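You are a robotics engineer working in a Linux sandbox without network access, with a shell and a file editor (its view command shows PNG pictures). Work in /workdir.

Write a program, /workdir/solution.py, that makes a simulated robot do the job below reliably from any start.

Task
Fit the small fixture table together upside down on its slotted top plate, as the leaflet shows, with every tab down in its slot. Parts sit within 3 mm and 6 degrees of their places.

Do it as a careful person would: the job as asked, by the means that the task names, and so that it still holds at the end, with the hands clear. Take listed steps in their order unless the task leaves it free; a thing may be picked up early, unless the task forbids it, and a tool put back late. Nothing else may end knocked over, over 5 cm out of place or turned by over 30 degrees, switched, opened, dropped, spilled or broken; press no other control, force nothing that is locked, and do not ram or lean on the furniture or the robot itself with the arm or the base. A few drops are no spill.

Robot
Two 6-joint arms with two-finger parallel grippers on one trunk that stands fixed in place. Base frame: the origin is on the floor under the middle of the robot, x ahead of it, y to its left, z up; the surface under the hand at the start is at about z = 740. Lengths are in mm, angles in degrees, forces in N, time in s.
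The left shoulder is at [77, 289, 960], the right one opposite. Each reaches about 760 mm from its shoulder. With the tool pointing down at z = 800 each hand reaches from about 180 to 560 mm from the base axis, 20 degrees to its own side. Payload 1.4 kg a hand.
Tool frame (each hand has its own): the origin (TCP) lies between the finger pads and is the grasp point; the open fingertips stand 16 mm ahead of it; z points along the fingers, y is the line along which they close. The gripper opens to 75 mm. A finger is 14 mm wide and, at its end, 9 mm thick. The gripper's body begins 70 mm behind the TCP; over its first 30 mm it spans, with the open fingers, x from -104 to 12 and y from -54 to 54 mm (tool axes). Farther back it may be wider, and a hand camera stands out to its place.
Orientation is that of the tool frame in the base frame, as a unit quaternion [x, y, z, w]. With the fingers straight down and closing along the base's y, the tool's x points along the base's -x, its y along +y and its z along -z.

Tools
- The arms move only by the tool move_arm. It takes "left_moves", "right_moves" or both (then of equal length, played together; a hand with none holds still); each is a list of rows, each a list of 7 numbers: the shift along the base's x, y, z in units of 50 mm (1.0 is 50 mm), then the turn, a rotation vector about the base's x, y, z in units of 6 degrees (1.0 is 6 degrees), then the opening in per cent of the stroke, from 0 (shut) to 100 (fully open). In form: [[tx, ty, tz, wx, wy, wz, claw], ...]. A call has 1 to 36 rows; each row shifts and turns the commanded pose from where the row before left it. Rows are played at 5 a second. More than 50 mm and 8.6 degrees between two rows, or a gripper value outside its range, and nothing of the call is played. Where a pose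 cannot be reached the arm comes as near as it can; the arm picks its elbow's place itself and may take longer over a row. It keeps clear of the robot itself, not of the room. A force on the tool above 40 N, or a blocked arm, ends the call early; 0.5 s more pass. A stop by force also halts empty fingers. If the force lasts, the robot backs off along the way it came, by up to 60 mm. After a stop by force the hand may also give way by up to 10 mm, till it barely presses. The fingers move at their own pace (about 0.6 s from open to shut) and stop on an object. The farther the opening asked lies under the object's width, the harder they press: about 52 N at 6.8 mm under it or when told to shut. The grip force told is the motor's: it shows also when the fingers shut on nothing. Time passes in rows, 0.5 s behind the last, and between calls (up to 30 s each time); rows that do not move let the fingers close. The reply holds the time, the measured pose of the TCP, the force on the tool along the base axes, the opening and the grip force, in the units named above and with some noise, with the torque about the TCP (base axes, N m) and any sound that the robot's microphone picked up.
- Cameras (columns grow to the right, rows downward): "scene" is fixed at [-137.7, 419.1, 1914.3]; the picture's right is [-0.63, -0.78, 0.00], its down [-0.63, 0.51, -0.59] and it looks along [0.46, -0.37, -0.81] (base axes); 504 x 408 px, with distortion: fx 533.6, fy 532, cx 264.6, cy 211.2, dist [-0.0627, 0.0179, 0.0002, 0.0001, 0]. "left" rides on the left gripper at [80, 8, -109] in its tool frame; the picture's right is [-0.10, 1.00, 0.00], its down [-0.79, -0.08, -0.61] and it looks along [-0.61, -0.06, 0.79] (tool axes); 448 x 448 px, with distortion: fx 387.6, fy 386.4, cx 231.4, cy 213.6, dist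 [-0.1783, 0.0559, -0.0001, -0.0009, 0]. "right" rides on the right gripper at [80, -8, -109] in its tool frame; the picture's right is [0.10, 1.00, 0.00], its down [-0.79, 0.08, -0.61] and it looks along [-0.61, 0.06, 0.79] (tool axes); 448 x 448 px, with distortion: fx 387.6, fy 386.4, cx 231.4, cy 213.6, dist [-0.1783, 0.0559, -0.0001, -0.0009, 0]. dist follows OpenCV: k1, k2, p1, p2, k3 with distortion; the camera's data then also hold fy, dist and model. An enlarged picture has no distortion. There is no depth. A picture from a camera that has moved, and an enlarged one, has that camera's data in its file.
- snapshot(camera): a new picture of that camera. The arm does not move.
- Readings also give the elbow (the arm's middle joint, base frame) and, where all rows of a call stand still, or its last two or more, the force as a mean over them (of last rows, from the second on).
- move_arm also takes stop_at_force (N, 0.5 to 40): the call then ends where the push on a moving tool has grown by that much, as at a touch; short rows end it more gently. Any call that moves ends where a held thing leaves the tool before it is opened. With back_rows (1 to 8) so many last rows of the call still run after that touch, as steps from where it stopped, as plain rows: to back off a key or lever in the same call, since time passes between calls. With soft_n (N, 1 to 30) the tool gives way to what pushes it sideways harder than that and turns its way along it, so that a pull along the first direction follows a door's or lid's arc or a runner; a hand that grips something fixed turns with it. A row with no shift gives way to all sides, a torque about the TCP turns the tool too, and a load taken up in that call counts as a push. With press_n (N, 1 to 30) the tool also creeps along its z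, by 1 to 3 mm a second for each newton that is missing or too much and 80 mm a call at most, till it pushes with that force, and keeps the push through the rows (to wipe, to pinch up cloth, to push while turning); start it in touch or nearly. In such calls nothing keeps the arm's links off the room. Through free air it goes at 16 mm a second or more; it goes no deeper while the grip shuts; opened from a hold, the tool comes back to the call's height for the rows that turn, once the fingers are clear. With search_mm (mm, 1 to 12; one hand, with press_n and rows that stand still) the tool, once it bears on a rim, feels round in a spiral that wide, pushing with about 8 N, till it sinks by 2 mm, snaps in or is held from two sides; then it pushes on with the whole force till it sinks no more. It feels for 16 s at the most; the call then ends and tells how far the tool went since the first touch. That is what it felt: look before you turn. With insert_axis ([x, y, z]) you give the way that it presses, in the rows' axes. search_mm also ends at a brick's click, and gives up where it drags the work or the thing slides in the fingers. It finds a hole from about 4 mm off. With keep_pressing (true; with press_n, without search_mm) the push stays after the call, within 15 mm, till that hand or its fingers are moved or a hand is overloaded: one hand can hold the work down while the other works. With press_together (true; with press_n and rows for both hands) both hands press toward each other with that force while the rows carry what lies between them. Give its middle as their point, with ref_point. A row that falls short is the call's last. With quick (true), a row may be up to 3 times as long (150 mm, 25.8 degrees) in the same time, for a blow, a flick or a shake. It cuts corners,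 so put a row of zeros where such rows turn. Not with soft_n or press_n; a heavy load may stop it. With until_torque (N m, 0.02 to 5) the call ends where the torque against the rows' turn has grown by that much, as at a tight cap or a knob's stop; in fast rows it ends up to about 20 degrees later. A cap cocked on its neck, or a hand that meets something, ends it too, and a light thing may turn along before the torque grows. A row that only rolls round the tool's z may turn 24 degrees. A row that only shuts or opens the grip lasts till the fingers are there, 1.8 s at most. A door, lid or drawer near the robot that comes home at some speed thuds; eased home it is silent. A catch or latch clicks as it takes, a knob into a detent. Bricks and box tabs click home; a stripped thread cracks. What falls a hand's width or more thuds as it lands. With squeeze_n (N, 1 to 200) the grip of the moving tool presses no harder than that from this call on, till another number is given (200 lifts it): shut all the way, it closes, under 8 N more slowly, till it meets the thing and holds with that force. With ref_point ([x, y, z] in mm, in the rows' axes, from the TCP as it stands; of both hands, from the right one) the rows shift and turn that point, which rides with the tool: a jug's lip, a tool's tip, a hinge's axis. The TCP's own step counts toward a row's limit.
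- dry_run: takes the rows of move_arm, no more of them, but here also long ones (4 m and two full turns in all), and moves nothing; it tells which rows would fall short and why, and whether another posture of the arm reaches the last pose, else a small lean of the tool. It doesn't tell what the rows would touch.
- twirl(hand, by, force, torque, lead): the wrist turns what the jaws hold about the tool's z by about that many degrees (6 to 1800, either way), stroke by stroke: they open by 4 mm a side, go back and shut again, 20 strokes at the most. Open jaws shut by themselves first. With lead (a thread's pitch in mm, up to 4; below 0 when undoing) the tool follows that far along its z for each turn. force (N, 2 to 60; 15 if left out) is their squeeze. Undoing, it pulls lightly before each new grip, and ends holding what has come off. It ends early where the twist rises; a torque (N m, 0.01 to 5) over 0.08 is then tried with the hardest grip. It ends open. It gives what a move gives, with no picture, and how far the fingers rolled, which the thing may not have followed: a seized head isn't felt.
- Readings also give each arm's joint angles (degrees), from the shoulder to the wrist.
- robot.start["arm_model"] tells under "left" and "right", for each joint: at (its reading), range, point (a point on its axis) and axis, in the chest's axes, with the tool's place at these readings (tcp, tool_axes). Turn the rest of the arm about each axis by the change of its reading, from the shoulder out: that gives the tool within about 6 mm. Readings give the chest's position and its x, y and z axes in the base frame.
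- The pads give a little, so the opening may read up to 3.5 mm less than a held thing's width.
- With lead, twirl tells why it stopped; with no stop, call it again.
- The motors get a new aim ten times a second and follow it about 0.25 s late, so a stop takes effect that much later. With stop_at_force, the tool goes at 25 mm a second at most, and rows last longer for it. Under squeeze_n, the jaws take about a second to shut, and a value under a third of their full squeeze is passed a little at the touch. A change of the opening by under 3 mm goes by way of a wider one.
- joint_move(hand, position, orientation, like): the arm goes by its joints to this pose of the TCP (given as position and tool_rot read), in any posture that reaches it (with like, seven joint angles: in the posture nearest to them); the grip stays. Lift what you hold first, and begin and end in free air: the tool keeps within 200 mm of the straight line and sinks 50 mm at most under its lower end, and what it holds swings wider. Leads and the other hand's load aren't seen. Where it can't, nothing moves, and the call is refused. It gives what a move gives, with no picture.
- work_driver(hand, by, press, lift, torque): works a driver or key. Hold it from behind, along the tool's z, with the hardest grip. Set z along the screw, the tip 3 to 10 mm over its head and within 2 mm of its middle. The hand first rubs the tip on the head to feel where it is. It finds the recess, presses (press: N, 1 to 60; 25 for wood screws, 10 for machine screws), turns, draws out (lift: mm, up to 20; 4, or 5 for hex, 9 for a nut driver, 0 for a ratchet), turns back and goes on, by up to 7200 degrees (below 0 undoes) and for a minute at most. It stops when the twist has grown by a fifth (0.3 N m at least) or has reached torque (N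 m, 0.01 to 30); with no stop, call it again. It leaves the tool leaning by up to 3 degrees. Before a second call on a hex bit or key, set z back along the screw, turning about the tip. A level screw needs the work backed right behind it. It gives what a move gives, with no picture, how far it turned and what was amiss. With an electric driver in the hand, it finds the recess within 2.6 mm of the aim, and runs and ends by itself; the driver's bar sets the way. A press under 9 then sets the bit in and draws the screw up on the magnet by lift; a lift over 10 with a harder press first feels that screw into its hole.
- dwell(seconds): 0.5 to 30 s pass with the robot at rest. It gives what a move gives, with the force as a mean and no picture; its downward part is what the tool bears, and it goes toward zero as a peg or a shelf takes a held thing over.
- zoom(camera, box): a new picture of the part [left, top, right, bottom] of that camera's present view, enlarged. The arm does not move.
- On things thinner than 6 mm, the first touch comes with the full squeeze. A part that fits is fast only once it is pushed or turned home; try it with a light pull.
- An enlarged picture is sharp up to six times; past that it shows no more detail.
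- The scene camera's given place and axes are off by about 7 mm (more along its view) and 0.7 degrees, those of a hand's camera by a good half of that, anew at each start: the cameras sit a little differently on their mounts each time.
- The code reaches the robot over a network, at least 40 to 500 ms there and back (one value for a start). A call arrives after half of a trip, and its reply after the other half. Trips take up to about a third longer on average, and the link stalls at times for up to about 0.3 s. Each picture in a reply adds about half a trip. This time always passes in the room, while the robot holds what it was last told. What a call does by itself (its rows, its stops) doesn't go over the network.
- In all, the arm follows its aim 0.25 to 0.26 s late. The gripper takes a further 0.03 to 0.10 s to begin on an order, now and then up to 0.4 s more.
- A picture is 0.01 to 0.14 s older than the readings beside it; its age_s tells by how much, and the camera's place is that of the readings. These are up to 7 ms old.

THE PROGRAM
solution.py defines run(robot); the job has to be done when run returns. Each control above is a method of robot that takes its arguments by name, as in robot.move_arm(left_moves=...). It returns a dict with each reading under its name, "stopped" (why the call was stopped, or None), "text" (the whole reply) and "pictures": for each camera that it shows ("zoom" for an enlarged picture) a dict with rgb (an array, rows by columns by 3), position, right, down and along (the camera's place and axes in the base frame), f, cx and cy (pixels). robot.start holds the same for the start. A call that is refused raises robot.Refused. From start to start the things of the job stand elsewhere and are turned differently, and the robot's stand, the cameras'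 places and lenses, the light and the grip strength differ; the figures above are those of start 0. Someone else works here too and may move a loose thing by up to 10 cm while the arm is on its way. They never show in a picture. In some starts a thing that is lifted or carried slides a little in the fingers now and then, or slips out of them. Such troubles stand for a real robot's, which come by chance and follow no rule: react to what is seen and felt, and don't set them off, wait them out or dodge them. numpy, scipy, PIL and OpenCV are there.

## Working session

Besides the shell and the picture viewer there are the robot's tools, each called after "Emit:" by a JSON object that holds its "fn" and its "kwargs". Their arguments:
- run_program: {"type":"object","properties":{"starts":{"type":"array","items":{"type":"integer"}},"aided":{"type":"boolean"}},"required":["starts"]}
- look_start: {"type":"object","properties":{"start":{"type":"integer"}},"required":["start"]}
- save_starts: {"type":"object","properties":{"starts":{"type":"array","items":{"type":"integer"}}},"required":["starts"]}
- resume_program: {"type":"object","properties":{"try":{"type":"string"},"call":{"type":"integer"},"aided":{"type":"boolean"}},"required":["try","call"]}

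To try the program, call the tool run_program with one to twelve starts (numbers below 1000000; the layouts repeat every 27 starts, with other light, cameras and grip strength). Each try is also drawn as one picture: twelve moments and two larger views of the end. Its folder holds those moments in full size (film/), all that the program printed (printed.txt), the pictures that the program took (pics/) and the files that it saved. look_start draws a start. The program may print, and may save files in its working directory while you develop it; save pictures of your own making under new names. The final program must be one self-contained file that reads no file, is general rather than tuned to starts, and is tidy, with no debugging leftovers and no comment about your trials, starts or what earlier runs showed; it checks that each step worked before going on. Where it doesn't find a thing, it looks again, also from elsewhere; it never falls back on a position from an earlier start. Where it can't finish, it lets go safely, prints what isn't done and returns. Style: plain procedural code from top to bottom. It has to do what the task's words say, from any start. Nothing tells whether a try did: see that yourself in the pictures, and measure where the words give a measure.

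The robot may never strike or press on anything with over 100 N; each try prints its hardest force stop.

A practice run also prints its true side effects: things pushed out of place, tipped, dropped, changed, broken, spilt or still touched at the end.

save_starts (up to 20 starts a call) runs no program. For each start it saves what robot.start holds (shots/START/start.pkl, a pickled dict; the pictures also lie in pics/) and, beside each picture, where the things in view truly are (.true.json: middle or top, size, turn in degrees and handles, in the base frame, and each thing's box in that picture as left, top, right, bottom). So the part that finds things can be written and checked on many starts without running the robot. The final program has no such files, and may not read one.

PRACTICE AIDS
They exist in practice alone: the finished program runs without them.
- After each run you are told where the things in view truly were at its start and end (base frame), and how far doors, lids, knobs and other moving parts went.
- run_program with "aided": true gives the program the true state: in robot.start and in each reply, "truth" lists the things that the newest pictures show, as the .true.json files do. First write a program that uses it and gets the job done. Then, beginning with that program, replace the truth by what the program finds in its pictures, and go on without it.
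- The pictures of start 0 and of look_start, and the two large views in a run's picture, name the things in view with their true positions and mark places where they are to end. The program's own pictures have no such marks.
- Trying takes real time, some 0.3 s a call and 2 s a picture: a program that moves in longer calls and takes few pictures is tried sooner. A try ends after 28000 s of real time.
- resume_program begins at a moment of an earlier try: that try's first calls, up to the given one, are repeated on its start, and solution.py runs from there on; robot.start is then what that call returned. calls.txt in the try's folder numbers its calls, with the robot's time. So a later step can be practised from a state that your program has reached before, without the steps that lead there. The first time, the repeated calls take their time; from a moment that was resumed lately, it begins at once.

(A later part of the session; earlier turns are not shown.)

```bash
cd /workdir; cat src/30_motion.py src/40_survey.py
```

```text
# ---------------------------------------------------------------- room for the hand
def hand_points(opening):
    """Points on the fingers, the gripper's body and the camera, in the tool's frame."""
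    points = [grid((-104, 12), (-54, 54), (-62, -62), step=12), grid((72, 102), (-21, 21), (-134, -104), step=10),
              grid((12, 72), (-8, 8), (-112, -112), step=12)]
    for z in np.linspace(FINGER[0, 0], FINGER[-1, 0], 20):
        back, front, thick = (np.interp(z, FINGER[:, 0], FINGER[:, i]) for i in (1, 2, 3))
        finger = grid((back, front), (opening / 2, opening / 2 + thick), (z, z))
        points += [finger, finger * [1, -1, 1]]
    return np.vstack(points)


def part_points(kind):
    """Points on a part, in its own frame."""
    if kind == "leg":
        return grid((-LEG / 2, LEG / 2), (-LEG / 2, LEG / 2), (-LEG_HIGH, 0), step=16)
    return grid((-SHEETS[kind]["length"] / 2, SHEETS[kind]["length"] / 2), (0, 0), (-BODY - TAB, 0), step=10)


def gap(points, boxes):
    """The least distance from the points to the boxes."""
    return min([np.linalg.norm(np.maximum(np.abs(carry(inv(T), points)) - half, 0), axis=1).min()
                for T, half in boxes] + [np.inf])


def in_hand(arm):
    """The held part's pose in the tool's frame."""
    return true_mount(arm) @ arm["held"]["seen"]


def way_up(arm, T, points):
    """Joint angles from the tool pose T straight up, till these points are above all things or the reach ends."""
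    way, missing = [], TRAVEL_HEIGHT - carry(T, points)[:, 2].min()
    for height in np.linspace(0, max(missing, 0), int(max(missing, 0) // 25) + 2 * (missing > 0) + (missing <= 0)):
        q = joints_for(arm, shift(0, 0, height) @ T)
        if way and (slack(arm, q) < 0 or height > 55 and q[2] < BENT - 8):
            break
        way.append(q)
    return way


def lifted(arm, q, points):
    """The joint angles q with the shoulder raised till these points are above all things."""
    q = q.copy()
    while carry(true_pose(arm, q), points)[:, 2].min() < TRAVEL_HEIGHT - 2 and q[1] > -30:
        q[1], q[3] = q[1] - 1, max(q[3], min(q[3] + 1, 82))
    return q


# ---------------------------------------------------------------- moving
def play(job, arm, rows, **options):
    """Plays rows of [shift in mm, turn in degrees] with the arm's present opening."""
    claw = min(100.0, 100 * arm["opening"] / WIDE_OPEN)
    rows = [[*map(float, np.array(row) / [50, 50, 50, 6, 6, 6]), float(claw)] for row in rows]
    for first in range(0, len(rows), 36):
        job["reply"] = job["robot"].move_arm(**{arm["side"] + "_moves": rows[first:first + 36]}, **options)
        if job["reply"]["stopped"]:
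            arm["aim"] = joints_now(job, arm)
            raise Mishap(f"the {arm['side']} arm was stopped: {job['reply']['stopped']}")


def joints_now(job, arm):
    q = inverse(arm, read_pose(job["reply"], arm["side"]))
    return np.array(job["reply"][arm["side"] + "_joint angles"])[JOINTS] if q is None else q


def where(job, arm):
    """The tool's true pose now."""
    return true_pose(arm, joints_now(job, arm))


def opening_now(job, arm):
    return job["reply"][arm["side"] + "_gripper_width"]


def step_between(A, B):
    return np.r_[B[:3, 3] - A[:3, 3], twist(B @ inv(A))[3:]]


def steer(job, arm, keys, rest=0, speed=40):
    """Takes the joints' aim through the keys: joint angles, each with the least number of rows to spend on it."""
    rows, last = [], forward(arm, arm["aim"])[0]
    for q, count in keys:
        start = arm["aim"]
        count = max(count, int(abs(min(q[2], BENT) - min(start[2], BENT)) / 1.3))
        while True:
            poses = [last] + [forward(arm, start + (q - start) * (i + 1) / count)[0] for i in range(count)]
            steps = np.array([step_between(A, B) for A, B in zip(poses, poses[1:])])
            if (np.linalg.norm(steps.reshape(-1, 2, 3), axis=2) <= [speed, 8.4]).all():
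                break
            count += 1
        rows += list(steps)
        arm["aim"], last = q, poses[-1]
    play(job, arm, rows + [np.zeros(6)] * rest)


def loaded(arm, q, force=(0, 0, 0), at=(0, 0, 0), torque=(0, 0, 0)):
    """The aim at which the soft joints rest at q, carry the held part and push with a force at a point of it."""
    T, points, axes = forward(arm, q)
    part, mass = (T @ in_hand(arm), MASS[arm["held"]["kind"]]) if arm["held"] else (T, 0.0)
    torques = axes @ torque
    for point, push in (((0, 0, -18), (0, 0, 9.81 * mass)), (at, force)):
        torques = torques + np.cross(axes, (carry(part, point) - points) / 1000) @ push
    return q + np.degrees(torques / STIFFNESS)


def aim_for(arm, T, **push):
    q = joints_for(arm, T)
    if slack(arm, q) < -3:
        raise Mishap(f"a pose is out of the {arm['side']} arm's reach")
    return loaded(arm, q, **push)


def settle(job, arm, T, gain=0.6):
    """Learns from an arm that rests in free air how far its aim has to lead for the tool to be at T."""
    arm["aim"] = arm["aim"] - gain * (joints_for(arm, T) - joints_now(job, arm))


def travel(job, arm, T, opening=None):
    """Up, across above all things, and straight down to the tool pose T; the fingers take a new opening up there."""
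    opening = arm["opening"] if opening is None else opening
    points = hand_points(max(opening, opening_now(job, arm)))[::3]
    if arm["held"]:
        points = np.vstack([points, carry(in_hand(arm), part_points(arm["held"]["kind"]))])
    aim_for(arm, T)
    up, down = way_up(arm, where(job, arm), points), way_up(arm, T, points)[::-1]
    up[0] = joints_now(job, arm)
    count = int(np.abs(down[0] - up[-1]).max() // 7) + 2
    across = [lifted(arm, q, points) for q in np.linspace(up[-1], down[0], count)]
    keys = [(loaded(arm, q), 1) for q in up[1:] + across + down]
    if arm["held"]:
        keys[0], keys[-1] = (keys[0][0], 3), (keys[-1][0], 3)
    if opening != arm["opening"] and len(up) > 1:
        steer(job, arm, keys[:len(up)])
        keys = keys[len(up):]
    arm["opening"] = opening
    steer(job, arm, keys, rest=1 if down[-1][2] > BENT else 6)
    settle(job, arm, T)


def set_claw(job, arm, opening):
    arm["opening"] = opening
    play(job, arm, [np.zeros(6)])


def outward(arm):
    return 1 if arm["side"] == "left" else -1


def fan_pose(arm, heading, radius, z, tilt):
    """A tool pose at this distance from the arm's base, facing away from it; the heading counts outward."""
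    return shift(*arm["points"][0][:2], 0, outward(arm) * heading) @ tool_pose(radius, 0, z, 0, tilt)


def park(job, arm):
    if not arm["parked"]:
        travel(job, arm, fan_pose(arm, 40, 260, 980, 0))
    arm["parked"] = True


def take_turn(job, arm):
    """Gets the other arm out of this one's way."""
    for other in job["arms"]:
        if other is not arm:
            park(job, other)
    arm["parked"] = False


def look(job, arm):
    """A picture from the hand, with the joints' readings and the camera's pose by the arm's model."""
    pic = job["robot"].snapshot(camera=arm["side"])["pictures"][arm["side"]]
    prepare(pic, arm, opening_now(job, arm))
    pic["side"], pic["joints"] = arm["side"], inverse(arm, camera_pose(pic) @ inv(arm["mount"]))
    if pic["joints"] is None:
        pic["joints"] = joints_now(job, arm)
    pic["camera"] = true_pose(arm, pic["joints"]) @ true_mount(arm)
    return pic


# ---------------------------------------------------------------- looking round
def within_reach(arm, T):
    """The tool pose T, drawn towards the arm as far as need be."""
    back = shift(0, 0, 0, bearing(arm, T[:3, 3]))[:3, 0]
    for distance in range(0, 300, 15):
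        if at_ease(arm, shift(*(-distance * back)) @ T):
            return shift(*(-distance * back)) @ T
    return None


def fan_views(job, arm, second):
    """Pictures of all the bench that an arm reaches; the second round looks from other places."""
    take_turn(job, arm)
    views = [(heading, 160, 1040, 11) for heading in (20, 0, -20, -40, -60)]
    views += [(heading, 320, 1040, 14) for heading in (-30, -10, 10)]
    views += [(heading, 430, 1000, 18) for heading in (0, -20, -40) if second]
    pics = []
    for heading, radius, z, tilt in views:
        travel(job, arm, fan_pose(arm, heading + 10 * second, radius, z, tilt), WIDE_OPEN if second else 0.0)
        pics.append(look(job, arm))
    return pics


def sight_plate(job, arm, pic):
    """Notes where a picture shows the plate, if it does."""
    seen = find_plate(pic)
    if seen is None:
        return False
    if job["plate"] is None:
        job["plate"] = level(pic["camera"] @ seen, BENCH + PLATE[2])
    if (pic["camera"] @ seen)[:3, 0] @ job["plate"][:3, 0] < 0:
        seen = seen @ shift(0, 0, 0, 180)
    arm["sights"].append((pic["joints"], joint_load(arm, pic["joints"]), seen))
    return True


def forget_sights(job):
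    """Has the next survey find the plate anew, as long as it is bare."""
    for arm in job["arms"] if not job["fitted"] else []:
        arm["sights"] = []


def calibrate(job):
    """Fits the plate's place and both arms' errors to all sights of the plate."""
    def misses(x):
        plate, out = shift(x[0], x[1], BENCH + PLATE[2], x[2]), [x[3:]]
        for arm, errors in zip(job["arms"], x[3:].reshape(2, -1) * ERROR_SPREAD):
            mount = arm["mount"] @ turn(errors[16:])
            if arm["tips"] is not None:
                tips = carry(inv(mount), FINGERTIPS)
                out.append(np.ravel(tips[:, :2] / tips[:, 2:] - arm["tips"]) / 0.002)
            for q, load, seen in arm["sights"]:
                camera = model_pose(arm, q, load, errors) @ mount
                spread = np.array([0.5, 0.5, 0.7, 0.25, 0.25, 0.15]) * max(1, np.linalg.norm(seen[:3, 3]) / 280) ** 2
                out.append(twist(inv(plate) @ camera @ seen) / spread)
        return np.concatenate(out)
    first = np.r_[job["plate"][:2, 3], yaw_of(job["plate"]), np.ravel([arm["errors"] / ERROR_SPREAD for arm in job["arms"]])]
    x = least_squares(misses, first, method="lm", max_nfev=200).x
    if np.abs(misses(x)).max() > 5:
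        forget_sights(job)
        raise Mishap("the sights of the plate don't agree")
    job["plate"] = shift(x[0], x[1], BENCH + PLATE[2], x[2])
    for arm, errors in zip(job["arms"], x[3:].reshape(2, -1) * ERROR_SPREAD):
        arm["errors"] = errors


def study_plate(job, arm):
    """Looks at the plate from several sides, to learn the arm's errors."""
    take_turn(job, arm)
    pics = []
    for heading, back, z, tilt in ((0, 80, 920, 10), (0, 130, 885, 35), (-65, 50, 885, 12), (-30, 40, 885, 28),
                                   (30, 40, 885, 28), (65, 50, 885, 12)):
        middle = job["plate"][:3, 3]
        T = within_reach(arm, shift(*middle[:2], 0, bearing(arm, middle) + heading) @ tool_pose(-back, 0, z, 0, tilt))
        if T is not None:
            travel(job, arm, T, WIDE_OPEN)
            pics.append(look(job, arm))
            if sight_plate(job, arm, pics[-1]) and len(arm["sights"]) < 4:
                calibrate(job)
    if len(pics) > 2:
        arm["tips"] = find_fingertips(arm, pics)
    calibrate(job)


def bare_spots(job, pics):
    """Places on the bench around which some picture shows nothing but the bench's own colour."""
    step = 8
    cells = np.mgrid[150:720:step, -640:640:step].transpose(1, 2, 0)
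    points = np.dstack([cells, np.full(cells.shape[:2], BENCH)])
    around = np.abs(carry(inv(job["plate"]), points)[..., :2]) - np.array(PLATE[:2]) / 2
    around = (around.max(2) > 12) & (around.max(2) < 60)
    bare = np.zeros(cells.shape[:2], bool)
    for side in HANDS:
        views = []
        for pic in [pic for pic in pics if pic["side"] == side]:
            pixels = project(pic, carry(inv(pic["camera"]), points))
            red, green, blue = (np.log(sample(colour, pixels)) for colour in pic["colours"])
            views.append((np.dstack([red - green, blue - green, green / 7]), in_sight(pic, pixels)))
        known = np.vstack([tints[seen & around] for tints, seen in views] + [np.zeros((0, 3))])
        for tints, seen in views if len(known) else []:
            bare |= seen & (np.abs(tints - np.median(known, 0)) < 0.045).all(2)
    disc = cv2.getStructuringElement(cv2.MORPH_ELLIPSE, (11, 11))
    bare = cv2.erode(bare.astype(np.uint8), disc, borderValue=0) > 0
    return cells[::3, ::3][bare[::3, ::3]].astype(float)


def off_plate(job, T):
    return (np.abs(carry(inv(job["plate"]), T[:3, 3])[:2]) > np.array(PLATE[:2]) / 2 + 12).any()


def lacking(job):
    """The kinds of which fewer parts are known than the table needs."""
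    return [kind for kind in KINDS
            if sum(part["kind"] == kind for part in job["fitted"] + job["loose"]) < len(seats_of(kind))]


def take_stock(job, pics):
    """Lists the loose parts that these pictures show, the grooves of the racks and the bare places."""
    legs = [T for T in find_legs(pics) if off_plate(job, T)]
    legs.sort(key=lambda T: sum(np.linalg.norm(T[:3, 3] - place) < 20 for _, place in job["missed"]))
    sheets = find_sheets(pics, [box_of("leg", T) for T in legs] + fitted_boxes(job))
    sheets = [sheet for sheet in sheets if off_plate(job, sheet["cross rib"][1])]
    kinds = [kind for kind in SHEETS for _ in free_seats(job, kind)]
    found = [("leg", T) for T in legs[:len(free_seats(job, "leg"))]] + sort_sheets(sheets, kinds, job["loose"])
    job["missed"] += [(part["kind"], part["pose"][:3, 3]) for part in job["loose"] if part["seat"] is None
                      and all(np.linalg.norm(part["pose"][:3, 3] - T[:3, 3]) > 20 for _, T in found)]
    job["loose"] = [part for part in job["loose"] if part["seat"] is not None]
    job["loose"] += [dict(kind=kind, pose=T, seat=None, onward=False) for kind, T in found]
    for part in job["loose"]:
        if part["kind"] != "leg" and part["seat"] is None and all(
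                gap([part["pose"][:3, 3]], [box_of("long rib", groove)]) > 15 for groove in job["grooves"]):
            job["grooves"].append(part["pose"])
    job["bare"] = bare_spots(job, pics)


def survey(job):
    """Finds the plate and the loose parts, and on the first time the arms' errors."""
    pics = []
    for second in (False, True):
        for arm in sorted(job["arms"], key=lambda arm: arm["parked"]):
            views = fan_views(job, arm, second)
            pics += views
            if len(arm["sights"]) < 5:
                for pic in views:
                    sight_plate(job, arm, pic)
                if job["plate"] is not None:
                    calibrate(job)
                    study_plate(job, arm)
        if all(len(arm["sights"]) >= 5 for arm in job["arms"]):
            for pic in pics:
                arm = job["arms"][HANDS.index(pic["side"])]
                pic["camera"] = true_pose(arm, pic["joints"]) @ true_mount(arm)
            take_stock(job, pics)
            if second or not lacking(job):
                return
    raise Mishap("the plate was not found")


def see_plate(job, arm, pic):
    """Sets the plate, with what stands in it, where a picture shows it; False if it doesn't show it well."""
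    eye, plate = pic["camera"][:3, 3], level(job["plate"], BENCH + PLATE[2])
    boxes = [box_of(part["kind"], plate @ part["seat"]) for part in job["fitted"]] + loose_boxes(job)
    if arm["held"]:
        boxes.append(box_of(arm["held"]["kind"], pic["camera"] @ arm["held"]["seen"]))
    model = moved(plate, PLATE_MODEL)
    rows = [model[unblocked(model[:, :3], eye, boxes, 2.5)]]
    for i, part in enumerate(job["fitted"]):
        if part["kind"] != "leg":
            top = moved(plate @ part["seat"], top_model(part["kind"], 6))
            steep = eye[2] - top[:, 2] > 0.14 * np.linalg.norm(eye - top[:, :3], axis=1)
            rows.append(top[steep & unblocked(top[:, :3], eye, boxes[:i] + boxes[i + 1:], -0.3)
                            & unblocked(top[:, :3] + [0, 0, 3], eye, boxes, 2)])
    pivot = shift(*(pic["camera"] @ inv(true_mount(arm)))[:2, 3], BENCH + 25)
    model, prior = moved(inv(pivot), np.vstack(rows)), inv(pic["camera"]) @ pivot
    model = model[in_sight(pic, project(pic, carry(prior, model[:, :3])), -60)]
    for reach, turned, least in ((5, 0, 45), (20, 6, 70)):
        if len(model) < least:
            break
        spans = [span(reach, 1 + reach // 20)] * 2 + [span(2, 2), [0], [0], span(turned, 1.5)]
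        seen, share, count, doubt = refine(pic, search(pic, prior, model[::2], spans), model, prior,
                                           [reach, reach, 1.3, 0.25, 0.25, 0.5 + turned])
        NOTE(job, "plate" + "?" * (not (share > 0.6 and count > least and doubt[:3].max() < 1.1)), pic, seen, model, "%.2f %d" % (share, count), twist(inv(prior) @ seen), doubt[:3])
        if share > 0.6 and count > least and doubt[:3].max() < 1.1:
            job["plate"] = pic["camera"] @ seen @ inv(pivot) @ plate
            return True
    return False
```

```bash
cd /workdir; cat src/50_plan.py src/60_pick.py
```

```text
# ---------------------------------------------------------------- planning
def seats_of(kind):
    """Where the parts of a kind belong, in the plate's frame."""
    if kind == "leg":
        return [shift(x, y, LEG_HIGH) for x in (-CELL_X, CELL_X) for y in (-CELL_Y, CELL_Y)]
    return [shift(x, y, BODY, yaw) for x, y, yaw in SHEETS[kind]["places"]]


def free_seats(job, kind):
    taken = [part["seat"] for part in job["fitted"] + job["loose"] if part["seat"] is not None]
    return [seat for seat in seats_of(kind) if all(np.linalg.norm(seat[:3, 3] - other[:3, 3]) > 1 for other in taken)]


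def fitted_boxes(job):
    return [box_of(part["kind"], job["plate"] @ part["seat"]) for part in job["fitted"]]


def loose_boxes(job, but=None):
    return [box_of(part["kind"], part["pose"]) for part in job["loose"] if part is not but]


def grip_pose(kind, grip):
    """The tool in the frame of a part, set off so that the slanted pads lie evenly over the place to hold."""
    tilt, back = grip
    if kind == "leg":
        return tool_pose(0.35 * tilt - 8 if tilt > 0 else 3, 0, -18, 0, tilt)
    return tool_pose(min(0.6 * tilt - 14, 3) - back, 0, -6.5, 0, tilt)


def width_of(kind):
    return LEG if kind == "leg" else THICK


def stance(job, arm, part, pose, grip, margin):
    """The best way for an arm to hold a part at a pose with this grip: its cost, the pose turned so
    that the hand faces along its x, and the loose legs that are in the way. margin is reach to spare."""
    kind, best = part["kind"], (np.inf, None, [])
    others = [other for other in job["loose"] if other is not part]
    fixed = fitted_boxes(job) + [box_of(other["kind"], other["pose"]) for other in others if other["kind"] != "leg"]
    for yaw in range(0, 360, 90 if kind == "leg" else 180):
        A = pose @ shift(0, 0, 0, yaw)
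        roll = abs((yaw_of(A) - bearing(arm, A[:3, 3]) + 180) % 360 - 180)
        beyond = shift(*carry(shift(0, 0, 0, bearing(arm, A[:3, 3])), [margin, 0, 50]))
        room = slack(arm, joints_for(arm, beyond @ A @ grip_pose(kind, grip))) if roll < 125 - min(grip[0], 0) / 2 else -1
        if room < 0:
            continue
        hand = carry(A @ grip_pose(kind, grip), hand_points(width_of(kind) + 20))
        bulk = hand[np.linalg.norm(hand - A[:3, 3], axis=1) > 60]
        if gap(hand, fixed) < 2 or gap(bulk, fixed) < 7 or bulk[:, 2].min() < BENCH + 28:
            continue
        hand = np.vstack([hand, carry(A, part_points(kind))])
        gaps = [(gap(hand, [box_of("leg", leg["pose"])]), leg) for leg in others if leg["kind"] == "leg"]
        cost = 1.5 * max(0, 12 - room) + roll / 30 + sum(14 if d < job["berth"] else np.clip(20 - d, 0, 13) for d, _ in gaps)
        cost += 30 * (kind == "leg" and grip[0] > 36 and not off_plate(job, A))  # the camera would look over the plate
        if cost < best[0]:
            best = (cost, A, [leg for d, leg in gaps if d < job["berth"]])
    return best


def stances(job, part, pose, margin):
    grips = LONG_GRIPS if part["kind"].startswith("long") else GRIPS
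    return {(i, grip): stance(job, arm, part, pose, grip, margin) for i, arm in enumerate(job["arms"]) for grip in grips}


def best_move(job, part, takes, puts):
    """The best way to bring a part from one pose to another in one grip, from the stances at both."""
    costs = {(i, (tilt, back)): takes[i, (tilt, back)][0] + puts[i, (tilt, back)][0]
             + 0.3 * abs(tilt - 20) + 1.5 * max(0, tilt - 36) + back / 5
             + 6 * job["failed"].count((part["kind"], HANDS[i], (tilt, back))) for i, (tilt, back) in takes}
    i, grip = key = min(costs, key=costs.get)
    return dict(cost=costs[key], part=part, arm=job["arms"][i], grip=grip, source=takes[key][1], goal=puts[key][1],
                blockers=takes[key][2] + puts[key][2], seat=None, onward=False)


def resting_places(job, part):
    """Where a part could be set down: a sheet in an empty groove, a leg on the bare bench, clear of the work."""
    if part["kind"] != "leg":
        return [pose for pose in job["grooves"]
                if all(np.abs(carry(inv(pose), other["pose"][:3, 3])[1]) > 15 for other in job["loose"] if other["kind"] != "leg")]
    boxes = loose_boxes(job, part) + [(job["plate"], np.array(PLATE) / 2)]
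    spots = [spot for spot in job["bare"] if gap([(*spot, BENCH + 20)], boxes) > 48]
    return [shift(*spot, BENCH + LEG_HIGH, 0) for spot in spots if np.linalg.norm(spot - part["pose"][:2, 3]) > 30]


def relay(job, part, takes, puts):
    """The first half of the best way to bring a part to a seat by way of another seat or a resting place."""
    places = [(pose, None) for pose in resting_places(job, part)]
    if part["kind"] != "leg":
        places += [(job["plate"] @ seat, seat) for seat in free_seats(job, part["kind"])]
    places.sort(key=lambda place: max(np.linalg.norm(place[0][:2, 3] - arm["points"][0][:2]) for arm in job["arms"]))
    best = dict(cost=np.inf)
    for pose, seat in places[:8]:
        there = stances(job, part, pose, 3 if seat is None else 10)
        first, second = best_move(job, part, takes, there), best_move(job, part, there, puts)
        if first["cost"] + second["cost"] + 22 < best["cost"]:
            best = dict(first, cost=first["cost"] + second["cost"] + 22, seat=seat, onward=True)
    return best


def clear_away(job, leg, move):
    """A move that takes a leg out of the way of the hand and the part in another move."""
    takes, plate = stances(job, leg, leg["pose"], 0), job["plate"][:3, 3]
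    hand = carry(grip_pose(move["part"]["kind"], move["grip"]), hand_points(WIDE_OPEN)[::5])
    swept = np.vstack([carry(move[end], hand) for end in ("source", "goal")])
    places = [pose for pose in resting_places(job, leg) if gap(swept, [box_of("leg", pose)]) > 35]
    racks = [box_of(part["kind"], part["pose"]) for part in job["loose"] if part["kind"] != "leg"]
    places.sort(key=lambda pose: np.linalg.norm(pose[:3, 3] - leg["pose"][:3, 3]) / 4
                - min(gap([pose[:3, 3]], racks + [(job["plate"], np.array(PLATE) / 2)]), 130))
    moves = [best_move(job, leg, takes, stances(job, leg, pose, 3)) for pose in places[:10]]
    return min(moves, key=lambda option: option["cost"], default=dict(cost=np.inf))


def plan_move(job, kind):
    """What to move next so that a part of this kind gets into its seat, or None."""
    parts, seats = [part for part in job["loose"] if part["kind"] == kind], free_seats(job, kind)
    takes = [stances(job, part, part["pose"], 0) for part in parts]
    puts = [stances(job, parts[0], job["plate"] @ seat, 3 if kind == "cross rib" else 10) for seat in seats]
    moves = [[dict(best_move(job, part, take, put), seat=seat) for seat, put in zip(seats, puts)] for part, take in zip(parts, takes)]
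    costs = np.minimum([[move["cost"] for move in row] for row in moves], 100)
    if kind == "leg":  # far cells first, and for them first the legs that stand behind the plate
        behind = np.array([part["pose"][0, 3] > job["plate"][0, 3] + 40 for part in parts])
        far = np.array([(job["plate"] @ seat)[0, 3] > job["plate"][0, 3] for seat in seats])
        pairs = sorted(zip(*linear_sum_assignment(costs + 25 * np.outer(behind, ~far))),
                       key=lambda pair: (not far[pair[1]], not behind[pair[0]], -costs[pair]))
    else:
        pairs = sorted(zip(*linear_sum_assignment(costs)), key=lambda pair: (parts[pair[0]]["seat"] is None, -costs[pair]))
    for i, j in pairs:
        move = moves[i][j]
        if move["cost"] > 24 and not parts[i]["onward"]:
            move = min(move, relay(job, parts[i], takes[i], puts[j]), key=lambda option: option["cost"])
        for _ in range(3):
            if move["cost"] < np.inf and move["blockers"]:
                move = clear_away(job, move["blockers"][0], move)
        if move["cost"] < np.inf and not move["blockers"]:
            return move
    return None


def next_move(job, kind):
    """The next move for a kind of part; the hand passes loose legs more closely only if it has to."""
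    if all(part["kind"] != kind for part in job["loose"]):
        raise Mishap(f"no {kind} is to be seen")
    for job["berth"] in (11, 5, 1):
        move = plan_move(job, kind)
        if move:
            return move
    raise Mishap(f"no way was found to bring a {kind} to its seat")


# ---------------------------------------------------------------- taking and letting go
def face(pose, like, kind):
    """The pose of a part, turned by its symmetry to head as nearly as it can like another."""
    part = 90 if kind == "leg" else 180
    return pose @ shift(0, 0, 0, part * round((yaw_of(like) - yaw_of(pose)) / part))


def go_to_view(job, arm, kind, pose, headings=(0,)):
    """Brings the open hand to where its camera sees the whole top of a part at this pose."""
    back, up = (35, 75) if kind == "leg" else (SHEETS[kind]["length"] / 2 - 12, 95)
    pose = level(pose, pose[2, 3])
    for farther, tilt in ((0, 10), (30, 16), (65, 22), (100, 28), (-20, 3), (-45, 0)):
        views = [pose @ shift(0, 0, 0, heading) @ tool_pose(-back - farther, 0, up, 0, tilt) for heading in headings]
        T = max(views, key=lambda view: slack(arm, joints_for(arm, view)))
        if at_ease(arm, T):
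            return travel(job, arm, T, WIDE_OPEN)
    T = within_reach(arm, pose @ tool_pose(-back, 0, up, 0, 18))
    if T is None:
        raise Mishap(f"the {arm['side']} arm can't get a view of a {kind}")
    return travel(job, arm, T, WIDE_OPEN)


def find_in_seat(job, pic, kind, seat, least=0.6):
    """Where a picture shows a part that is in its seat or stands higher in it, or None."""
    T, model = job["plate"] @ seat, top_model(kind)
    model = model[unblocked(carry(T @ shift(0, 0, 2), model[:, :3]), pic["camera"][:3, 3], fitted_boxes(job))]
    spread = [0.6, 0.6, 6, 0.3, 0.3, 0.3] if kind == "leg" else [0.3, 0.3, 6, 0.2, 4, 0.1]
    for heights, pitches in (([0], [0]), (span(6, 1) + 6, span(4, 1)), (span(12, 1) + 24, span(2, 1))):
        prior = inv(pic["camera"]) @ T @ shift(0, 0, np.mean(heights))
        prior = search(pic, prior, model, [[0], [0], heights - np.mean(heights), [0], [0] if kind == "leg" else pitches, [0]])
        seen, share, count, _ = refine(pic, prior, model, prior, spread, (2, 2, 2))
        NOTE(job, "seat", pic, seen, model, "%.2f %d" % (share, count), twist(inv(T) @ pic["camera"] @ seen))
        if share > least and count > 15:
            return pic["camera"] @ seen
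    return None


def find_loose(job, pic, part, expected):
    """Where a close picture shows a part that is expected on the bench or in a rack, or None."""
    kind, others = part["kind"], loose_boxes(job, part) + fitted_boxes(job)
    if kind == "leg":
        fits = [fit_top(pic, kind, expected @ shift(0, 0, 0, yaw), 8, others) for yaw in (-12, 0, 12)]
        fit, share = max(fits, key=lambda fit: fit[1])
        poses = [level(fit, BENCH + LEG_HIGH)] if share > 0.7 else find_legs([pic])
        pose = next((T for T in poses if np.linalg.norm(T[:3, 3] - expected[:3, 3]) < 15), None)
    else:
        pose = place_sheet(pic, kind, expected, others)
    if pose is None:
        return None
    fit, share = fit_top(pic, kind, pose, 3, others)
    NOTE(job, "inspect", pic, inv(pic["camera"]) @ (fit if share > 0.5 else pose), top_model(kind), kind, "%.2f" % share, twist(inv(expected) @ face(pose, expected, kind)), twist(inv(pose) @ (fit if share > 0.5 else pose)))
    return fit if share > 0.5 else pose


def inspect(job, arm, part, expected):
    """Looks at a loose part from close by, if need be from several sides, and notes its pose."""
    kind, seat = part["kind"], part["seat"]
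    for headings in ((0,), (-15, 15)) if seat is None else ((-25, 25), (-10, 10), (-45, 45)):
        go_to_view(job, arm, kind, expected, headings)
        pic = look(job, arm)
        if seat is None:
            pose = find_loose(job, pic, part, expected)
        else:
            pose = find_in_seat(job, pic, kind, seat, 0.7) if see_plate(job, arm, pic) else None
        if pose is not None:
            part["pose"] = face(pose, expected, kind)
            return
    strike_off(job, part)
    job["missed"].append((kind, expected[:3, 3]))
    raise Mishap(f"a {kind} is not where it was")


def strike_off(job, part):
    job["loose"] = [other for other in job["loose"] if other is not part]


def held_model(kind):
    """The edges by which a part is seen in the hand."""
    if kind != "leg":
        end = -SHEETS[kind]["length"] / 2
        return np.vstack([top_model(kind, 3)] + [line((end, s * THICK / 2, -30), (end, s * THICK / 2, -5), (0, -s, 0), 1) for s in (-1, 1)])
    edge, low = LEG / 2, -LEG_HIGH
    return np.vstack([top_model(kind), line((-edge, -12, low), (-edge, 12, low), (0, 0, -1), 2)])


def see_held(job, arm, pic, least):
    """Corrects where the held part sits before the camera, if a picture shows this share of its edges."""
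    held, model = arm["held"], held_model(arm["held"]["kind"])
    pic = dict(pic, hidden=np.arange(448)[:, None] + np.zeros(448) > 345)
    if held["kind"] == "leg":
        spans, spread = [span(1, 0.5), span(1, 0.5), span(12, 0.5), [0], [0], [0]], [0.7, 0.7, 5, 0.2, 0.3, 0.3]
    else:
        spans, spread = [[0], span(1.5, 0.25), [0], [0], [0], span(0.5, 0.25)], [0.1, 0.7, 0.1, 0.1, 0.1, 0.2]
    prior = held["taken"]
    seen, share, count, _ = refine(pic, search(pic, prior, model, spans), model, prior, spread, (3, 2, 2))
    NOTE(job, "held", pic, seen, model, "%.2f %d" % (share, count), twist(inv(prior) @ seen))
    if share > least:
        held["seen"] = seen


def holds(job, arm, width):
    return width - 4 < opening_now(job, arm) < width + 2.5


def pick(job, arm, move):
    """Takes the part of a move in the hand; it has just been seen."""
    part = move["part"]
    kind, grip = part["kind"], grip_pose(part["kind"], move["grip"])
    T = part["pose"] @ grip
    travel(job, arm, shift(0, 0, 44 if kind == "leg" else 32) @ T, width_of(kind) + 20)
    if kind == "leg" and part["seat"] is None:
        pic = look(job, arm)
        fit, share = fit_top(pic, kind, part["pose"], 3)
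        NOTE(job, "there", pic, inv(pic["camera"]) @ (part["pose"] if fit is None else fit), top_model(kind), "%.2f" % share, None if fit is None else twist(inv(part["pose"]) @ fit))
        if fit is not None and share < 0.3:
            raise Mishap("a leg is no longer under the hand")
    steer(job, arm, [(aim_for(arm, shift(0, 0, 30) @ T), 2), (aim_for(arm, shift(0, 0, 2) @ T), 4)], rest=1)
    NOTE(job, "above", None, None, None, step_between(T, where(job, arm)))
    if np.abs(step_between(T, where(job, arm))[:3]).max() > 6:
        settle(job, arm, shift(0, 0, 2) @ T)
        steer(job, arm, [(aim_for(arm, shift(0, 0, 2) @ T), 2)], rest=2)
        NOTE(job, "above2", None, None, None, step_between(T, where(job, arm)))
    if np.abs(step_between(T, where(job, arm))[:3]).max() > 9:
        raise Mishap(f"the fingers did not get down over a {kind}")
    settle(job, arm, shift(0, 0, 2) @ T)
    steer(job, arm, [(aim_for(arm, T), 1)])
    set_claw(job, arm, 0.0)
    if not holds(job, arm, width_of(kind)):
        raise Mishap(f"the fingers closed on no {kind}")
    pic = look(job, arm)
    off = twist(grip @ inv(pic["camera"] @ inv(true_mount(arm))) @ part["pose"])
    NOTE(job, "grasp", None, None, None, off, opening_now(job, arm))
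    seen = inv(grip @ true_mount(arm)) @ turn(off * [1, 0, 1, 0, 1, 0])
    arm["held"] = dict(kind=kind, width=width_of(kind), move=move, taken=seen, seen=seen)
    see_held(job, arm, pic, 0.4)
    strike_off(job, part)


def let_go(job, arm):
    """Takes the load off the joints, opens the fingers a little and lifts the hand clear."""
    arm["held"], q = None, joints_now(job, arm)
    steer(job, arm, [(q, 2)])
    if arm["opening"] == 0:
        set_claw(job, arm, min(opening_now(job, arm) + 12.5, WIDE_OPEN))
    way = [joints_for(arm, shift(0, 0, height) @ true_pose(arm, q)) for height in (12, 26, 40, 52)]
    steer(job, arm, [(q, 2) for q in way if slack(arm, q) > -3])
```

```bash
cd /workdir; cat src/70_fit.py src/80_run.py
```

```text
# ---------------------------------------------------------------- fitting
# A held part is steered by its foot, the middle of its lower edge, relative to where the foot is to end:
# along x, across y, up z, and the turns about these: lean, pitch and yaw.
HOME, FREE = (0, 0, 0, 0, 0, 0), (0, 0, 0)


def foot_of(kind):
    return shift(0, 0, -LEG_HIGH if kind == "leg" else -BODY - TAB)


def tool_for(arm, goal, offset):
    """The tool's pose for this offset of the held part, with less of its turns where the reach ends."""
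    foot = foot_of(arm["held"]["kind"])
    for share in (1, 0.7, 0.4, 0):
        T = goal @ foot @ turn(np.repeat([1, share], 3) * offset) @ inv(foot) @ inv(in_hand(arm))
        if slack(arm, joints_for(arm, T)) > -2:
            break
    return T


def offset_of(kind, pose, goal):
    return twist(inv(goal @ foot_of(kind)) @ pose @ foot_of(kind))


def offset_now(job, arm, goal):
    return offset_of(arm["held"]["kind"], where(job, arm) @ in_hand(arm), goal)


def feel(job, arm, goal, *steps, on=0.0):
    """Moves the held part's foot by steps of (offset, push along x, y, z and, if any, torque about z, rows).

    The push acts on a point this far along the foot. Returns the offset at which the foot has come to rest."""
    at = carry(foot_of(arm["held"]["kind"]), (on, 0, 0))
    steer(job, arm, [(aim_for(arm, tool_for(arm, goal, offset), force=goal[:3, :3] @ push[:3], at=at,
                              torque=(0, 0, sum(push[3:]))), rows) for offset, push, rows in steps])
    NOTE(job, "  feel", None, None, None, np.array(steps[-1][0], float), "->", offset_now(job, arm, goal))
    if not holds(job, arm, arm["held"]["width"]):
        raise Mishap(f"a {arm['held']['kind']} has slipped out of the fingers")
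    return offset_now(job, arm, goal)


def hover(job, arm, goal, offset):
    """Brings the held part to rest at an offset in free air, and takes out what the arm lags."""
    feel(job, arm, goal, (offset, FREE, 3), (offset, FREE, 1))
    settle(job, arm, tool_for(arm, goal, offset))


def wiggle(job, arm, goal, at, strength, lean=1.0):
    """Presses the held part down while pushing it to all sides in turn; at is where it rests."""
    steps = []
    for i in range(12):
        c, s, slow = np.cos(np.pi * i / 3), np.sin(np.pi * i / 3), np.sin(np.pi * i / 6)
        offset = (0, 0, max(at[2] - 4 - i, 0), lean * np.cos(np.pi * i / 6), lean * slow * 0.6, 0)
        steps.append((offset, (strength * c, strength * s, -1.5 - strength, 0.08 * strength * slow), 1))
    return feel(job, arm, goal, *steps, (steps[-1][0][:3] + (0, 0, 0), (0, 0, -2 - strength), 2))


def height_of(kind, at):
    """How far the higher tab, or the foot, of a part at this offset is from being all the way down."""
    return at[2] + (0 if kind == "leg" else SHEETS[kind]["tab_at"]) * abs(np.sin(np.radians(at[4])))


def slide_in(job, arm, goal, attempt, rim=TAB):
    """Lands a sheet on the corner of a tab, on a rim this high, and drags it till that tab drops in and then the other.

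    Returns how far the sheet has sunk below the rim."""
    kind, slots = arm["held"]["kind"], rim == TAB
    sheet, end = SHEETS[kind], (1, -1, -1, 1)[attempt % 4]
    pitch, corner = end * (3.2 if kind.startswith("long") else 3.8), end * (sheet["tab_at"] + sheet["tab"] / 2)
    raised = corner * np.sin(np.radians(pitch))
    x, up = -slots * end * (5 if kind == "short apron" and attempt % 2 == 0 else 7), np.eye(6)[2]
    if slots and kind.endswith("apron"):  # the ends of the ribs guide it
        way = np.sign(goal[:2, 1] @ (goal[:2, 3] - job["plate"][:2, 3]))
        start, side = np.array([x, 0, rim + raised, -2.5 * way, pitch, 0]), -1.5 * way
        feel(job, arm, goal, (start + [0, 7 * way, 13, 0, 0, 0], FREE, 5))
        at = landed = feel(job, arm, goal, (start + 11 * up, (0, side, 0), 4), (start, (0, side, 0), 3),
                           (start, (0, side, -4), 3), on=corner / 2)
        side = 0.8 * way if attempt % 3 == 2 else side
    else:
        way = np.sign(goal[:2, 1] @ (goal[:2, 3] - arm["points"][0][:2])) * (-1) ** attempt
        start, side = np.array([x, -(5 if slots else 7) * way, rim + raised, -3 * way, pitch, 0]), 0.8 * way
        feel(job, arm, goal, (start + 10 * up, FREE, 5))
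        landed = feel(job, arm, goal, (start + 10 * up, FREE, 1), (start, FREE, 3), (start, (0, 0, -3), 3), on=corner)
        at = feel(job, arm, goal, ((x, 2 * way, landed[2], start[3], pitch, 0), (0, 2.2 * way, -4), 12), on=corner)
    if slots and at[2] < 26 and abs(at[1]) < 7:
        at = feel(job, arm, goal, ((2 * end, 0, at[2] - 1, start[3], pitch, 0), (3.6 * end, side, -4), 12), on=0.7 * corner)
    if at[2] > rim + 20 or abs(at[1]) > (7 if slots else 11):
        return 0.0
    y = 0 if slots else at[1] - 2 * way
    at = feel(job, arm, goal, ((0, y, at[2] - 2, 0, 0.3 * pitch, 0), (0, 0, -4), 3))
    for push in (-2 * way, 2 * way):
        if height_of(kind, at) > 2 or push == -2 * way:
            flat = (0, y, at[2] - 2, 0, 0, 0)
            at = feel(job, arm, goal, (flat, (0, 0, -4), 2), (flat, (0, push, -4), 5), on=-0.8 * corner)
    at = feel(job, arm, goal, ((0, y, at[2] - 2 if slots else 0, 0, 0, 0), (0, 0, -5), 4))
    if slots and height_of(kind, at) > 2.5 and abs(at[1]) < 4:
        at = wiggle(job, arm, goal, at, 2.6, 1.5)
    return landed[2] - raised - at[2]


def is_caught(job, arm, goal):
    """Whether a sheet that rests on the plate withstands a tug to and fro, as it does with its tabs in the slots."""
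    x, y, z = offset_now(job, arm, goal)[:3]
    ends = [feel(job, arm, goal, ((x + 8 * way, y, z - 2, 0, 0, 0), (2.4 * way, 0, -2), 6))[0] for way in (1, -1)]
    feel(job, arm, goal, ((x, y, z - 2, 0, 0, 0), (0, 0, -3), 3))
    NOTE(job, "  TUG", None, None, None, "%.1f" % (ends[0] - ends[1]), "z %.1f" % z)
    return ends[0] - ends[1] < 8


def scrape(job, arm, goal, at, strength):
    """Drags a part that rests on an edge lightly across to one side and the other, till it drops."""
    height, first = at[2], -1 if at[1] > 0 else 1
    for way in (first, -first):
        at = feel(job, arm, goal, ((0, 2 * way, height - 2, 0, 0, 0), (0, strength * way, -1.5), 7))
        if at[2] < height - 2.5:
            break
    return at


def sink(job, arm, goal, at):
    """Works a part that has found its way in as far down as it goes."""
    kind, strength = arm["held"]["kind"], 1.5
    for _ in range(9):
        if height_of(kind, at) < strength or strength > 3.6:
            break
        before, at = at, wiggle(job, arm, goal, at, strength)
        if at[2] > before[2] - 3:
            strength += 0.5
        if kind == "cross rib" and abs(at[2] - BODY / 2) < 3.5:
            at = scrape(job, arm, goal, at, strength)
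    feel(job, arm, goal, (HOME, (0, 0, -5), 3))


def drop_into_notches(job, arm, goal):
    """Lowers a cross rib into the notches of the long ribs and on into its slots."""
    hover(job, arm, goal, (0, 0, BODY + 9, 0, 0, 0))
    at = feel(job, arm, goal, ((0, 0, BODY + 6, 0, 0, 0), FREE, 1), ((0, 0, BODY - 6, 0, 0, 0), (0, 0, -2.5), 6))
    sink(job, arm, goal, at)


def drop_into_cell(job, arm, goal, attempt):
    """Dips one corner of a leg into its cell, pushes it into a corner of the cell and stands it up."""
    x, y = np.sign(carry(inv(goal), job["plate"][:3, 3])[:2]) * (-1 if attempt % 3 < 2 else 1)
    start = np.array([-3.5 * x, -3.5 * y, BODY + 10, -4 * y, 4 * x, 0])
    hover(job, arm, goal, start + [0, 0, 2, 0, 0, 0])
    feel(job, arm, goal, (start, FREE, 1), (start - [0, 0, 11, 0, 0, 0], (0, 0, -2.5), 5))
    corner = np.array([2 * x, 2 * y, BODY - 3, -4 * y, 4 * x, 0])
    feel(job, arm, goal, (corner, (1.2 * x, 1.2 * y, -3), 7))
    sink(job, arm, goal, feel(job, arm, goal, (corner * [0.5, 0.5, 0.8, 0, 0, 0], (x, y, -3), 5)))


def sight_seat(job, arm, T):
    """Finds the plate from the tool pose T, or from farther back and looking more steeply if too little of it shows."""
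    back = shift(0, 0, 0, yaw_of(T @ in_hand(arm)))[:3, 0]
    points = np.vstack([hand_points(LEG), carry(in_hand(arm), part_points(arm["held"]["kind"]))])
    for distance, height, nod in ((0, 0, 0), (50, 0, 0), (90, 15, 0), (40, 60, 20), (120, 60, 0), (160, 70, 0)):
        view = shift(*(-distance * back + [0, 0, height])) @ T @ turn([0, 0, 0, 0, nod, 0])
        clear = gap(carry(view, points), fitted_boxes(job) + loose_boxes(job)) > 10
        if distance == 0 or clear and slack(arm, joints_for(arm, view)) > 0:
            travel(job, arm, view)
            pic = look(job, arm)
            see_held(job, arm, pic, 0.5 if arm["held"]["kind"] == "leg" else 0.7)
            if see_plate(job, arm, pic):
                break
    else:
        forget_sights(job)
        raise Mishap("the plate is not where it was")
    if distance:
        travel(job, arm, T)


def see_seat(job, arm, seat, like):
    """Looks at the plate and the held part. Returns the seat's pose, and the part's offset from it."""
    pic, held = look(job, arm), arm["held"]
    see_plate(job, arm, pic)
    see_held(job, arm, pic, 0.5 if held["kind"] == "leg" else 0.7)
    goal = face(job["plate"] @ seat, like, held["kind"])
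    NOTE(job, "  SEEN", None, None, None, offset_of(held["kind"], pic["camera"] @ held["seen"], goal))
    return goal, offset_of(held["kind"], pic["camera"] @ held["seen"], goal)


def may_let_go(job, arm, goal, at, attempt):
    """Whether the held part, seen at this offset, is so far in its seat that it stands by itself."""
    kind = arm["held"]["kind"]
    height = height_of(kind, at)
    if kind in ("leg", "cross rib"):
        return height < 13 and np.abs(at[:2]).max() < 9
    if abs(at[0]) > 8 or abs(at[1]) > 4.5 or height - at[2] > 1.5 + attempt / 3:
        return False
    return height < 18 and is_caught(job, arm, goal)  # it may have slid in the fingers


def lift_out(job, arm, goal, above):
    at = offset_now(job, arm, goal) * [1, 1, 1, 0, 0, 0]
    feel(job, arm, goal, (at, FREE, 2), (at + [0, 0, 12, 0, 0, 0], FREE, 3), (above, FREE, 5), (above, FREE, 1))


def fit_in(job, arm, seat, goal):
    """Brings the held part into a seat of the plate; goal is that seat as the hand is to face it."""
    kind = arm["held"]["kind"]
    outside = 6 * np.sign(goal[:2, 1] @ (goal[:2, 3] - job["plate"][:2, 3])) * kind.endswith("apron")
    above = (0, outside, BODY + 20, 0, 0, 0)
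    sight_seat(job, arm, tool_for(arm, goal, above))
    for attempt in range(8):
        goal = face(job["plate"] @ seat, goal, kind)
        if kind == "leg":
            drop_into_cell(job, arm, goal, attempt)
        elif kind == "cross rib":
            drop_into_notches(job, arm, goal)
        else:
            slide_in(job, arm, goal, attempt)
        goal, at = see_seat(job, arm, seat, goal)
        if may_let_go(job, arm, goal, at, attempt):
            return
        lift_out(job, arm, goal, above)
        see_seat(job, arm, seat, goal)
    raise Mishap(f"a {kind} does not go into its seat")


def set_down(job, arm, goal):
    """Stands the held part on the bench or in a groove of a rack."""
    kind, above = arm["held"]["kind"], (0, 0, 36, 0, 0, 0)
    if kind == "leg":
        travel(job, arm, tool_for(arm, goal, (0, 0, 20, 0, 0, 0)))
        feel(job, arm, goal, ((0, 0, 12, 0, 0, 0), FREE, 2), (HOME, (0, 0, -2.5), 5))
        return
    travel(job, arm, tool_for(arm, goal, above))
    for attempt in range(4):
        if slide_in(job, arm, goal, attempt, GROOVE) > GROOVE / 2:
            return
        lift_out(job, arm, goal, above)
    job["grooves"] = [groove for groove in job["grooves"] if abs(carry(inv(groove), goal[:3, 3])[1]) > 15]
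    raise Mishap(f"a {kind} does not go into a groove")


# ---------------------------------------------------------------- the job
def deliver(job, arm, seat, goal):
    """Brings the held part into a seat, or without one to a resting place, and lets go."""
    move = arm["held"]["move"]
    if seat is None:
        set_down(job, arm, goal)
    else:
        fit_in(job, arm, seat, goal)
    job["loose"].append(dict(move["part"], pose=level(where(job, arm) @ in_hand(arm), goal[2, 3]), seat=seat,
                             onward=move["onward"], side=arm["side"]))
    let_go(job, arm)


def carry_out(job, move):
    arm, job["move"] = move["arm"], move
    NOTE(job, "MOVE", None, None, None, move["part"]["kind"], arm["side"], move["grip"], move["source"][:2, 3], move["goal"][:2, 3], "seat" * (move["seat"] is not None), "onward" * move["onward"])
    take_turn(job, arm)
    inspect(job, arm, move["part"], move["source"])
    pick(job, arm, move)
    deliver(job, arm, move["seat"], move["goal"])
    job["move"] = None


def is_down(job, part, pose):
    kind = part["kind"]
    return pose is not None and height_of(kind, offset_of(kind, pose, face(job["plate"] @ part["seat"], pose, kind))) < 2.5


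def check_seat(job, part):
    """Looks whether a part that stands in its seat is all the way down, and fits it anew if it isn't."""
    arm, kind, seat = job["arms"][HANDS.index(part["side"])], part["kind"], part["seat"]
    take_turn(job, arm)
    inspect(job, arm, part, face(job["plate"] @ seat, part["pose"], kind))
    if is_down(job, part, part["pose"]):
        strike_off(job, part)
        job["fitted"].append(part)
        return
    move = best_move(job, part, stances(job, part, part["pose"], 0), stances(job, part, job["plate"] @ seat, 0))
    if move["cost"] == np.inf or move["blockers"]:
        raise Mishap(f"a {kind} stands high in its seat and can't be gripped")
    carry_out(job, dict(move, seat=seat))


def missing(job):
    """The kinds of the parts that are still to be fitted, in their order."""
    fitted = [part["kind"] for part in job["fitted"]]
    return [kind for kind in KINDS for _ in range(len(seats_of(kind)) - fitted.count(kind))]


def check_all(job):
    """Looks over the whole table; parts that aren't seen to be down count as loose again."""
    doubtful = list(job["fitted"])
    for arm, heading in itertools.product(sorted(job["arms"], key=lambda arm: arm["parked"]), (0, -35, 35)):
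        middle = job["plate"][:3, 3]
        T = within_reach(arm, shift(*middle[:2], 0, bearing(arm, middle) + heading) @ tool_pose(-70, 0, 955, 0, 5))
        if doubtful and T is not None:
            take_turn(job, arm)
            travel(job, arm, T, WIDE_OPEN)
            pic = look(job, arm)
            if see_plate(job, arm, pic):
                doubtful = [part for part in doubtful if not is_down(job, part, find_in_seat(job, pic, part["kind"], part["seat"]))]
                NOTE(job, "CHECK", None, None, None, len(doubtful))
    job["fitted"] = [part for part in job["fitted"] if all(part is not other for other in doubtful)]
    job["loose"] += doubtful


def put_back(job, arm):
    """Stands the held part on a resting place: a leg where it came from, if that is one, else on the handiest."""
    move = arm["held"]["move"]
    part, goal = move["part"], move["part"]["pose"]
    if part["kind"] != "leg" or part["seat"] is not None:
        places = sorted(resting_places(job, part), key=lambda pose: np.linalg.norm(pose[:3, 3] - goal[:3, 3]))
        options = [stance(job, arm, part, pose, move["grip"], 0) for pose in places[:12]]
        goal = min([option for option in options if not option[2]], key=lambda option: option[0], default=[0, None])[1]
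    arm["held"]["move"] = dict(move, onward=False)
    if goal is None:
        deliver(job, arm, move["seat"], move["goal"])
    else:
        deliver(job, arm, None, goal)


def recover(job):
    """Gets the hands empty after a mishap, and notes what has to be looked for or done in another way."""
    move, job["move"], job["stale"], slipped = job["move"], None, True, None
    for arm in sorted(job["arms"], key=lambda arm: bool(arm["held"])):
        if arm["held"] and not holds(job, arm, arm["held"]["width"]):
            job["missed"].append((arm["held"]["kind"], where(job, arm)[:3, 3]))
            arm["held"], slipped = None, arm
        if not arm["held"] and not arm["parked"]:
            let_go(job, arm)
        elif arm["held"]:
            take_turn(job, arm)
            put_back(job, arm) if arm["held"]["move"] else lay_down(job, arm)
    if move and slipped:  # it may still stand where it was taken or where it was to go
        away = [np.linalg.norm(where(job, slipped)[:2, 3] - move[end][:2, 3]) for end in ("source", "goal")]
        arrived = dict(pose=move["goal"], seat=move["seat"], onward=move["onward"], side=slipped["side"])
        part = dict(move["part"], **arrived) if away[1] < away[0] else move["part"]
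        inspect(job, slipped, part, part["pose"])
        job["loose"].append(part)
        job["stale"] = False
    elif move:
        job["failed"].append((move["part"]["kind"], move["arm"]["side"], move["grip"]))


def take_step(job):
    """Does the next thing that the job needs."""
    if job["stale"]:
        survey(job)
        job["stale"] = False
        for kind, place in job["missed"][::-1][:5]:
            if kind in lacking(job):
                pick_up_fallen(job, kind, place)
    kind = missing(job)[0]
    standing = [part for part in job["loose"] if part["kind"] == kind and part["seat"] is not None and not part["onward"]]
    if standing:
        check_seat(job, standing[0])
    else:
        carry_out(job, next_move(job, kind))


def withdraw(job):
    """Lowers what a hand still holds till it rests, lets go, and takes both hands away."""
    for arm in sorted(job["arms"], key=lambda arm: not arm["held"]):
        if arm["held"] and holds(job, arm, arm["held"]["width"]):
            T = where(job, arm)
            for drop in range(10, int((T @ in_hand(arm) @ foot_of(arm["held"]["kind"]))[2, 3] - BENCH) + 20, 10):
                steer(job, arm, [(aim_for(arm, shift(0, 0, -drop) @ T), 3)])
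                if where(job, arm)[2, 3] > T[2, 3] - drop + 15:
                    break
        if arm["opening"] == 0:
            let_go(job, arm)
        park(job, arm)


def new_job(robot):
    return dict(robot=robot, reply=robot.start, arms=[make_arm(robot.start, side) for side in HANDS], plate=None,
                loose=[], fitted=[], grooves=[], bare=[], missed=[], failed=[], berth=11, move=None, stale=True)


def work(job):
    setbacks, troubled, checked = [], False, False
    for _ in range(90):
        try:
            if troubled:
                recover(job)
                troubled = False
            if setbacks.count(len(job["fitted"])) > 6:
                break
            if missing(job):
                take_step(job)
            elif not checked:
                check_all(job)
                checked = True
            else:
                break
        except (Mishap, job["robot"].Refused) as mishap:
            print(f"{job['reply']['t']:.0f} s: {mishap}")
            NOTE(job, "MISHAP", None, None, None, mishap)
            setbacks, troubled = setbacks + [len(job["fitted"])], True
            if setbacks.count(len(job["fitted"])) > 9:
                break
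    try:
        withdraw(job)
    except (Mishap, job["robot"].Refused) as mishap:
        print(f"The hands could not be taken away: {mishap}")
    print("Not fitted: " + ", ".join(missing(job)) if missing(job) else "The table is put together.")
```

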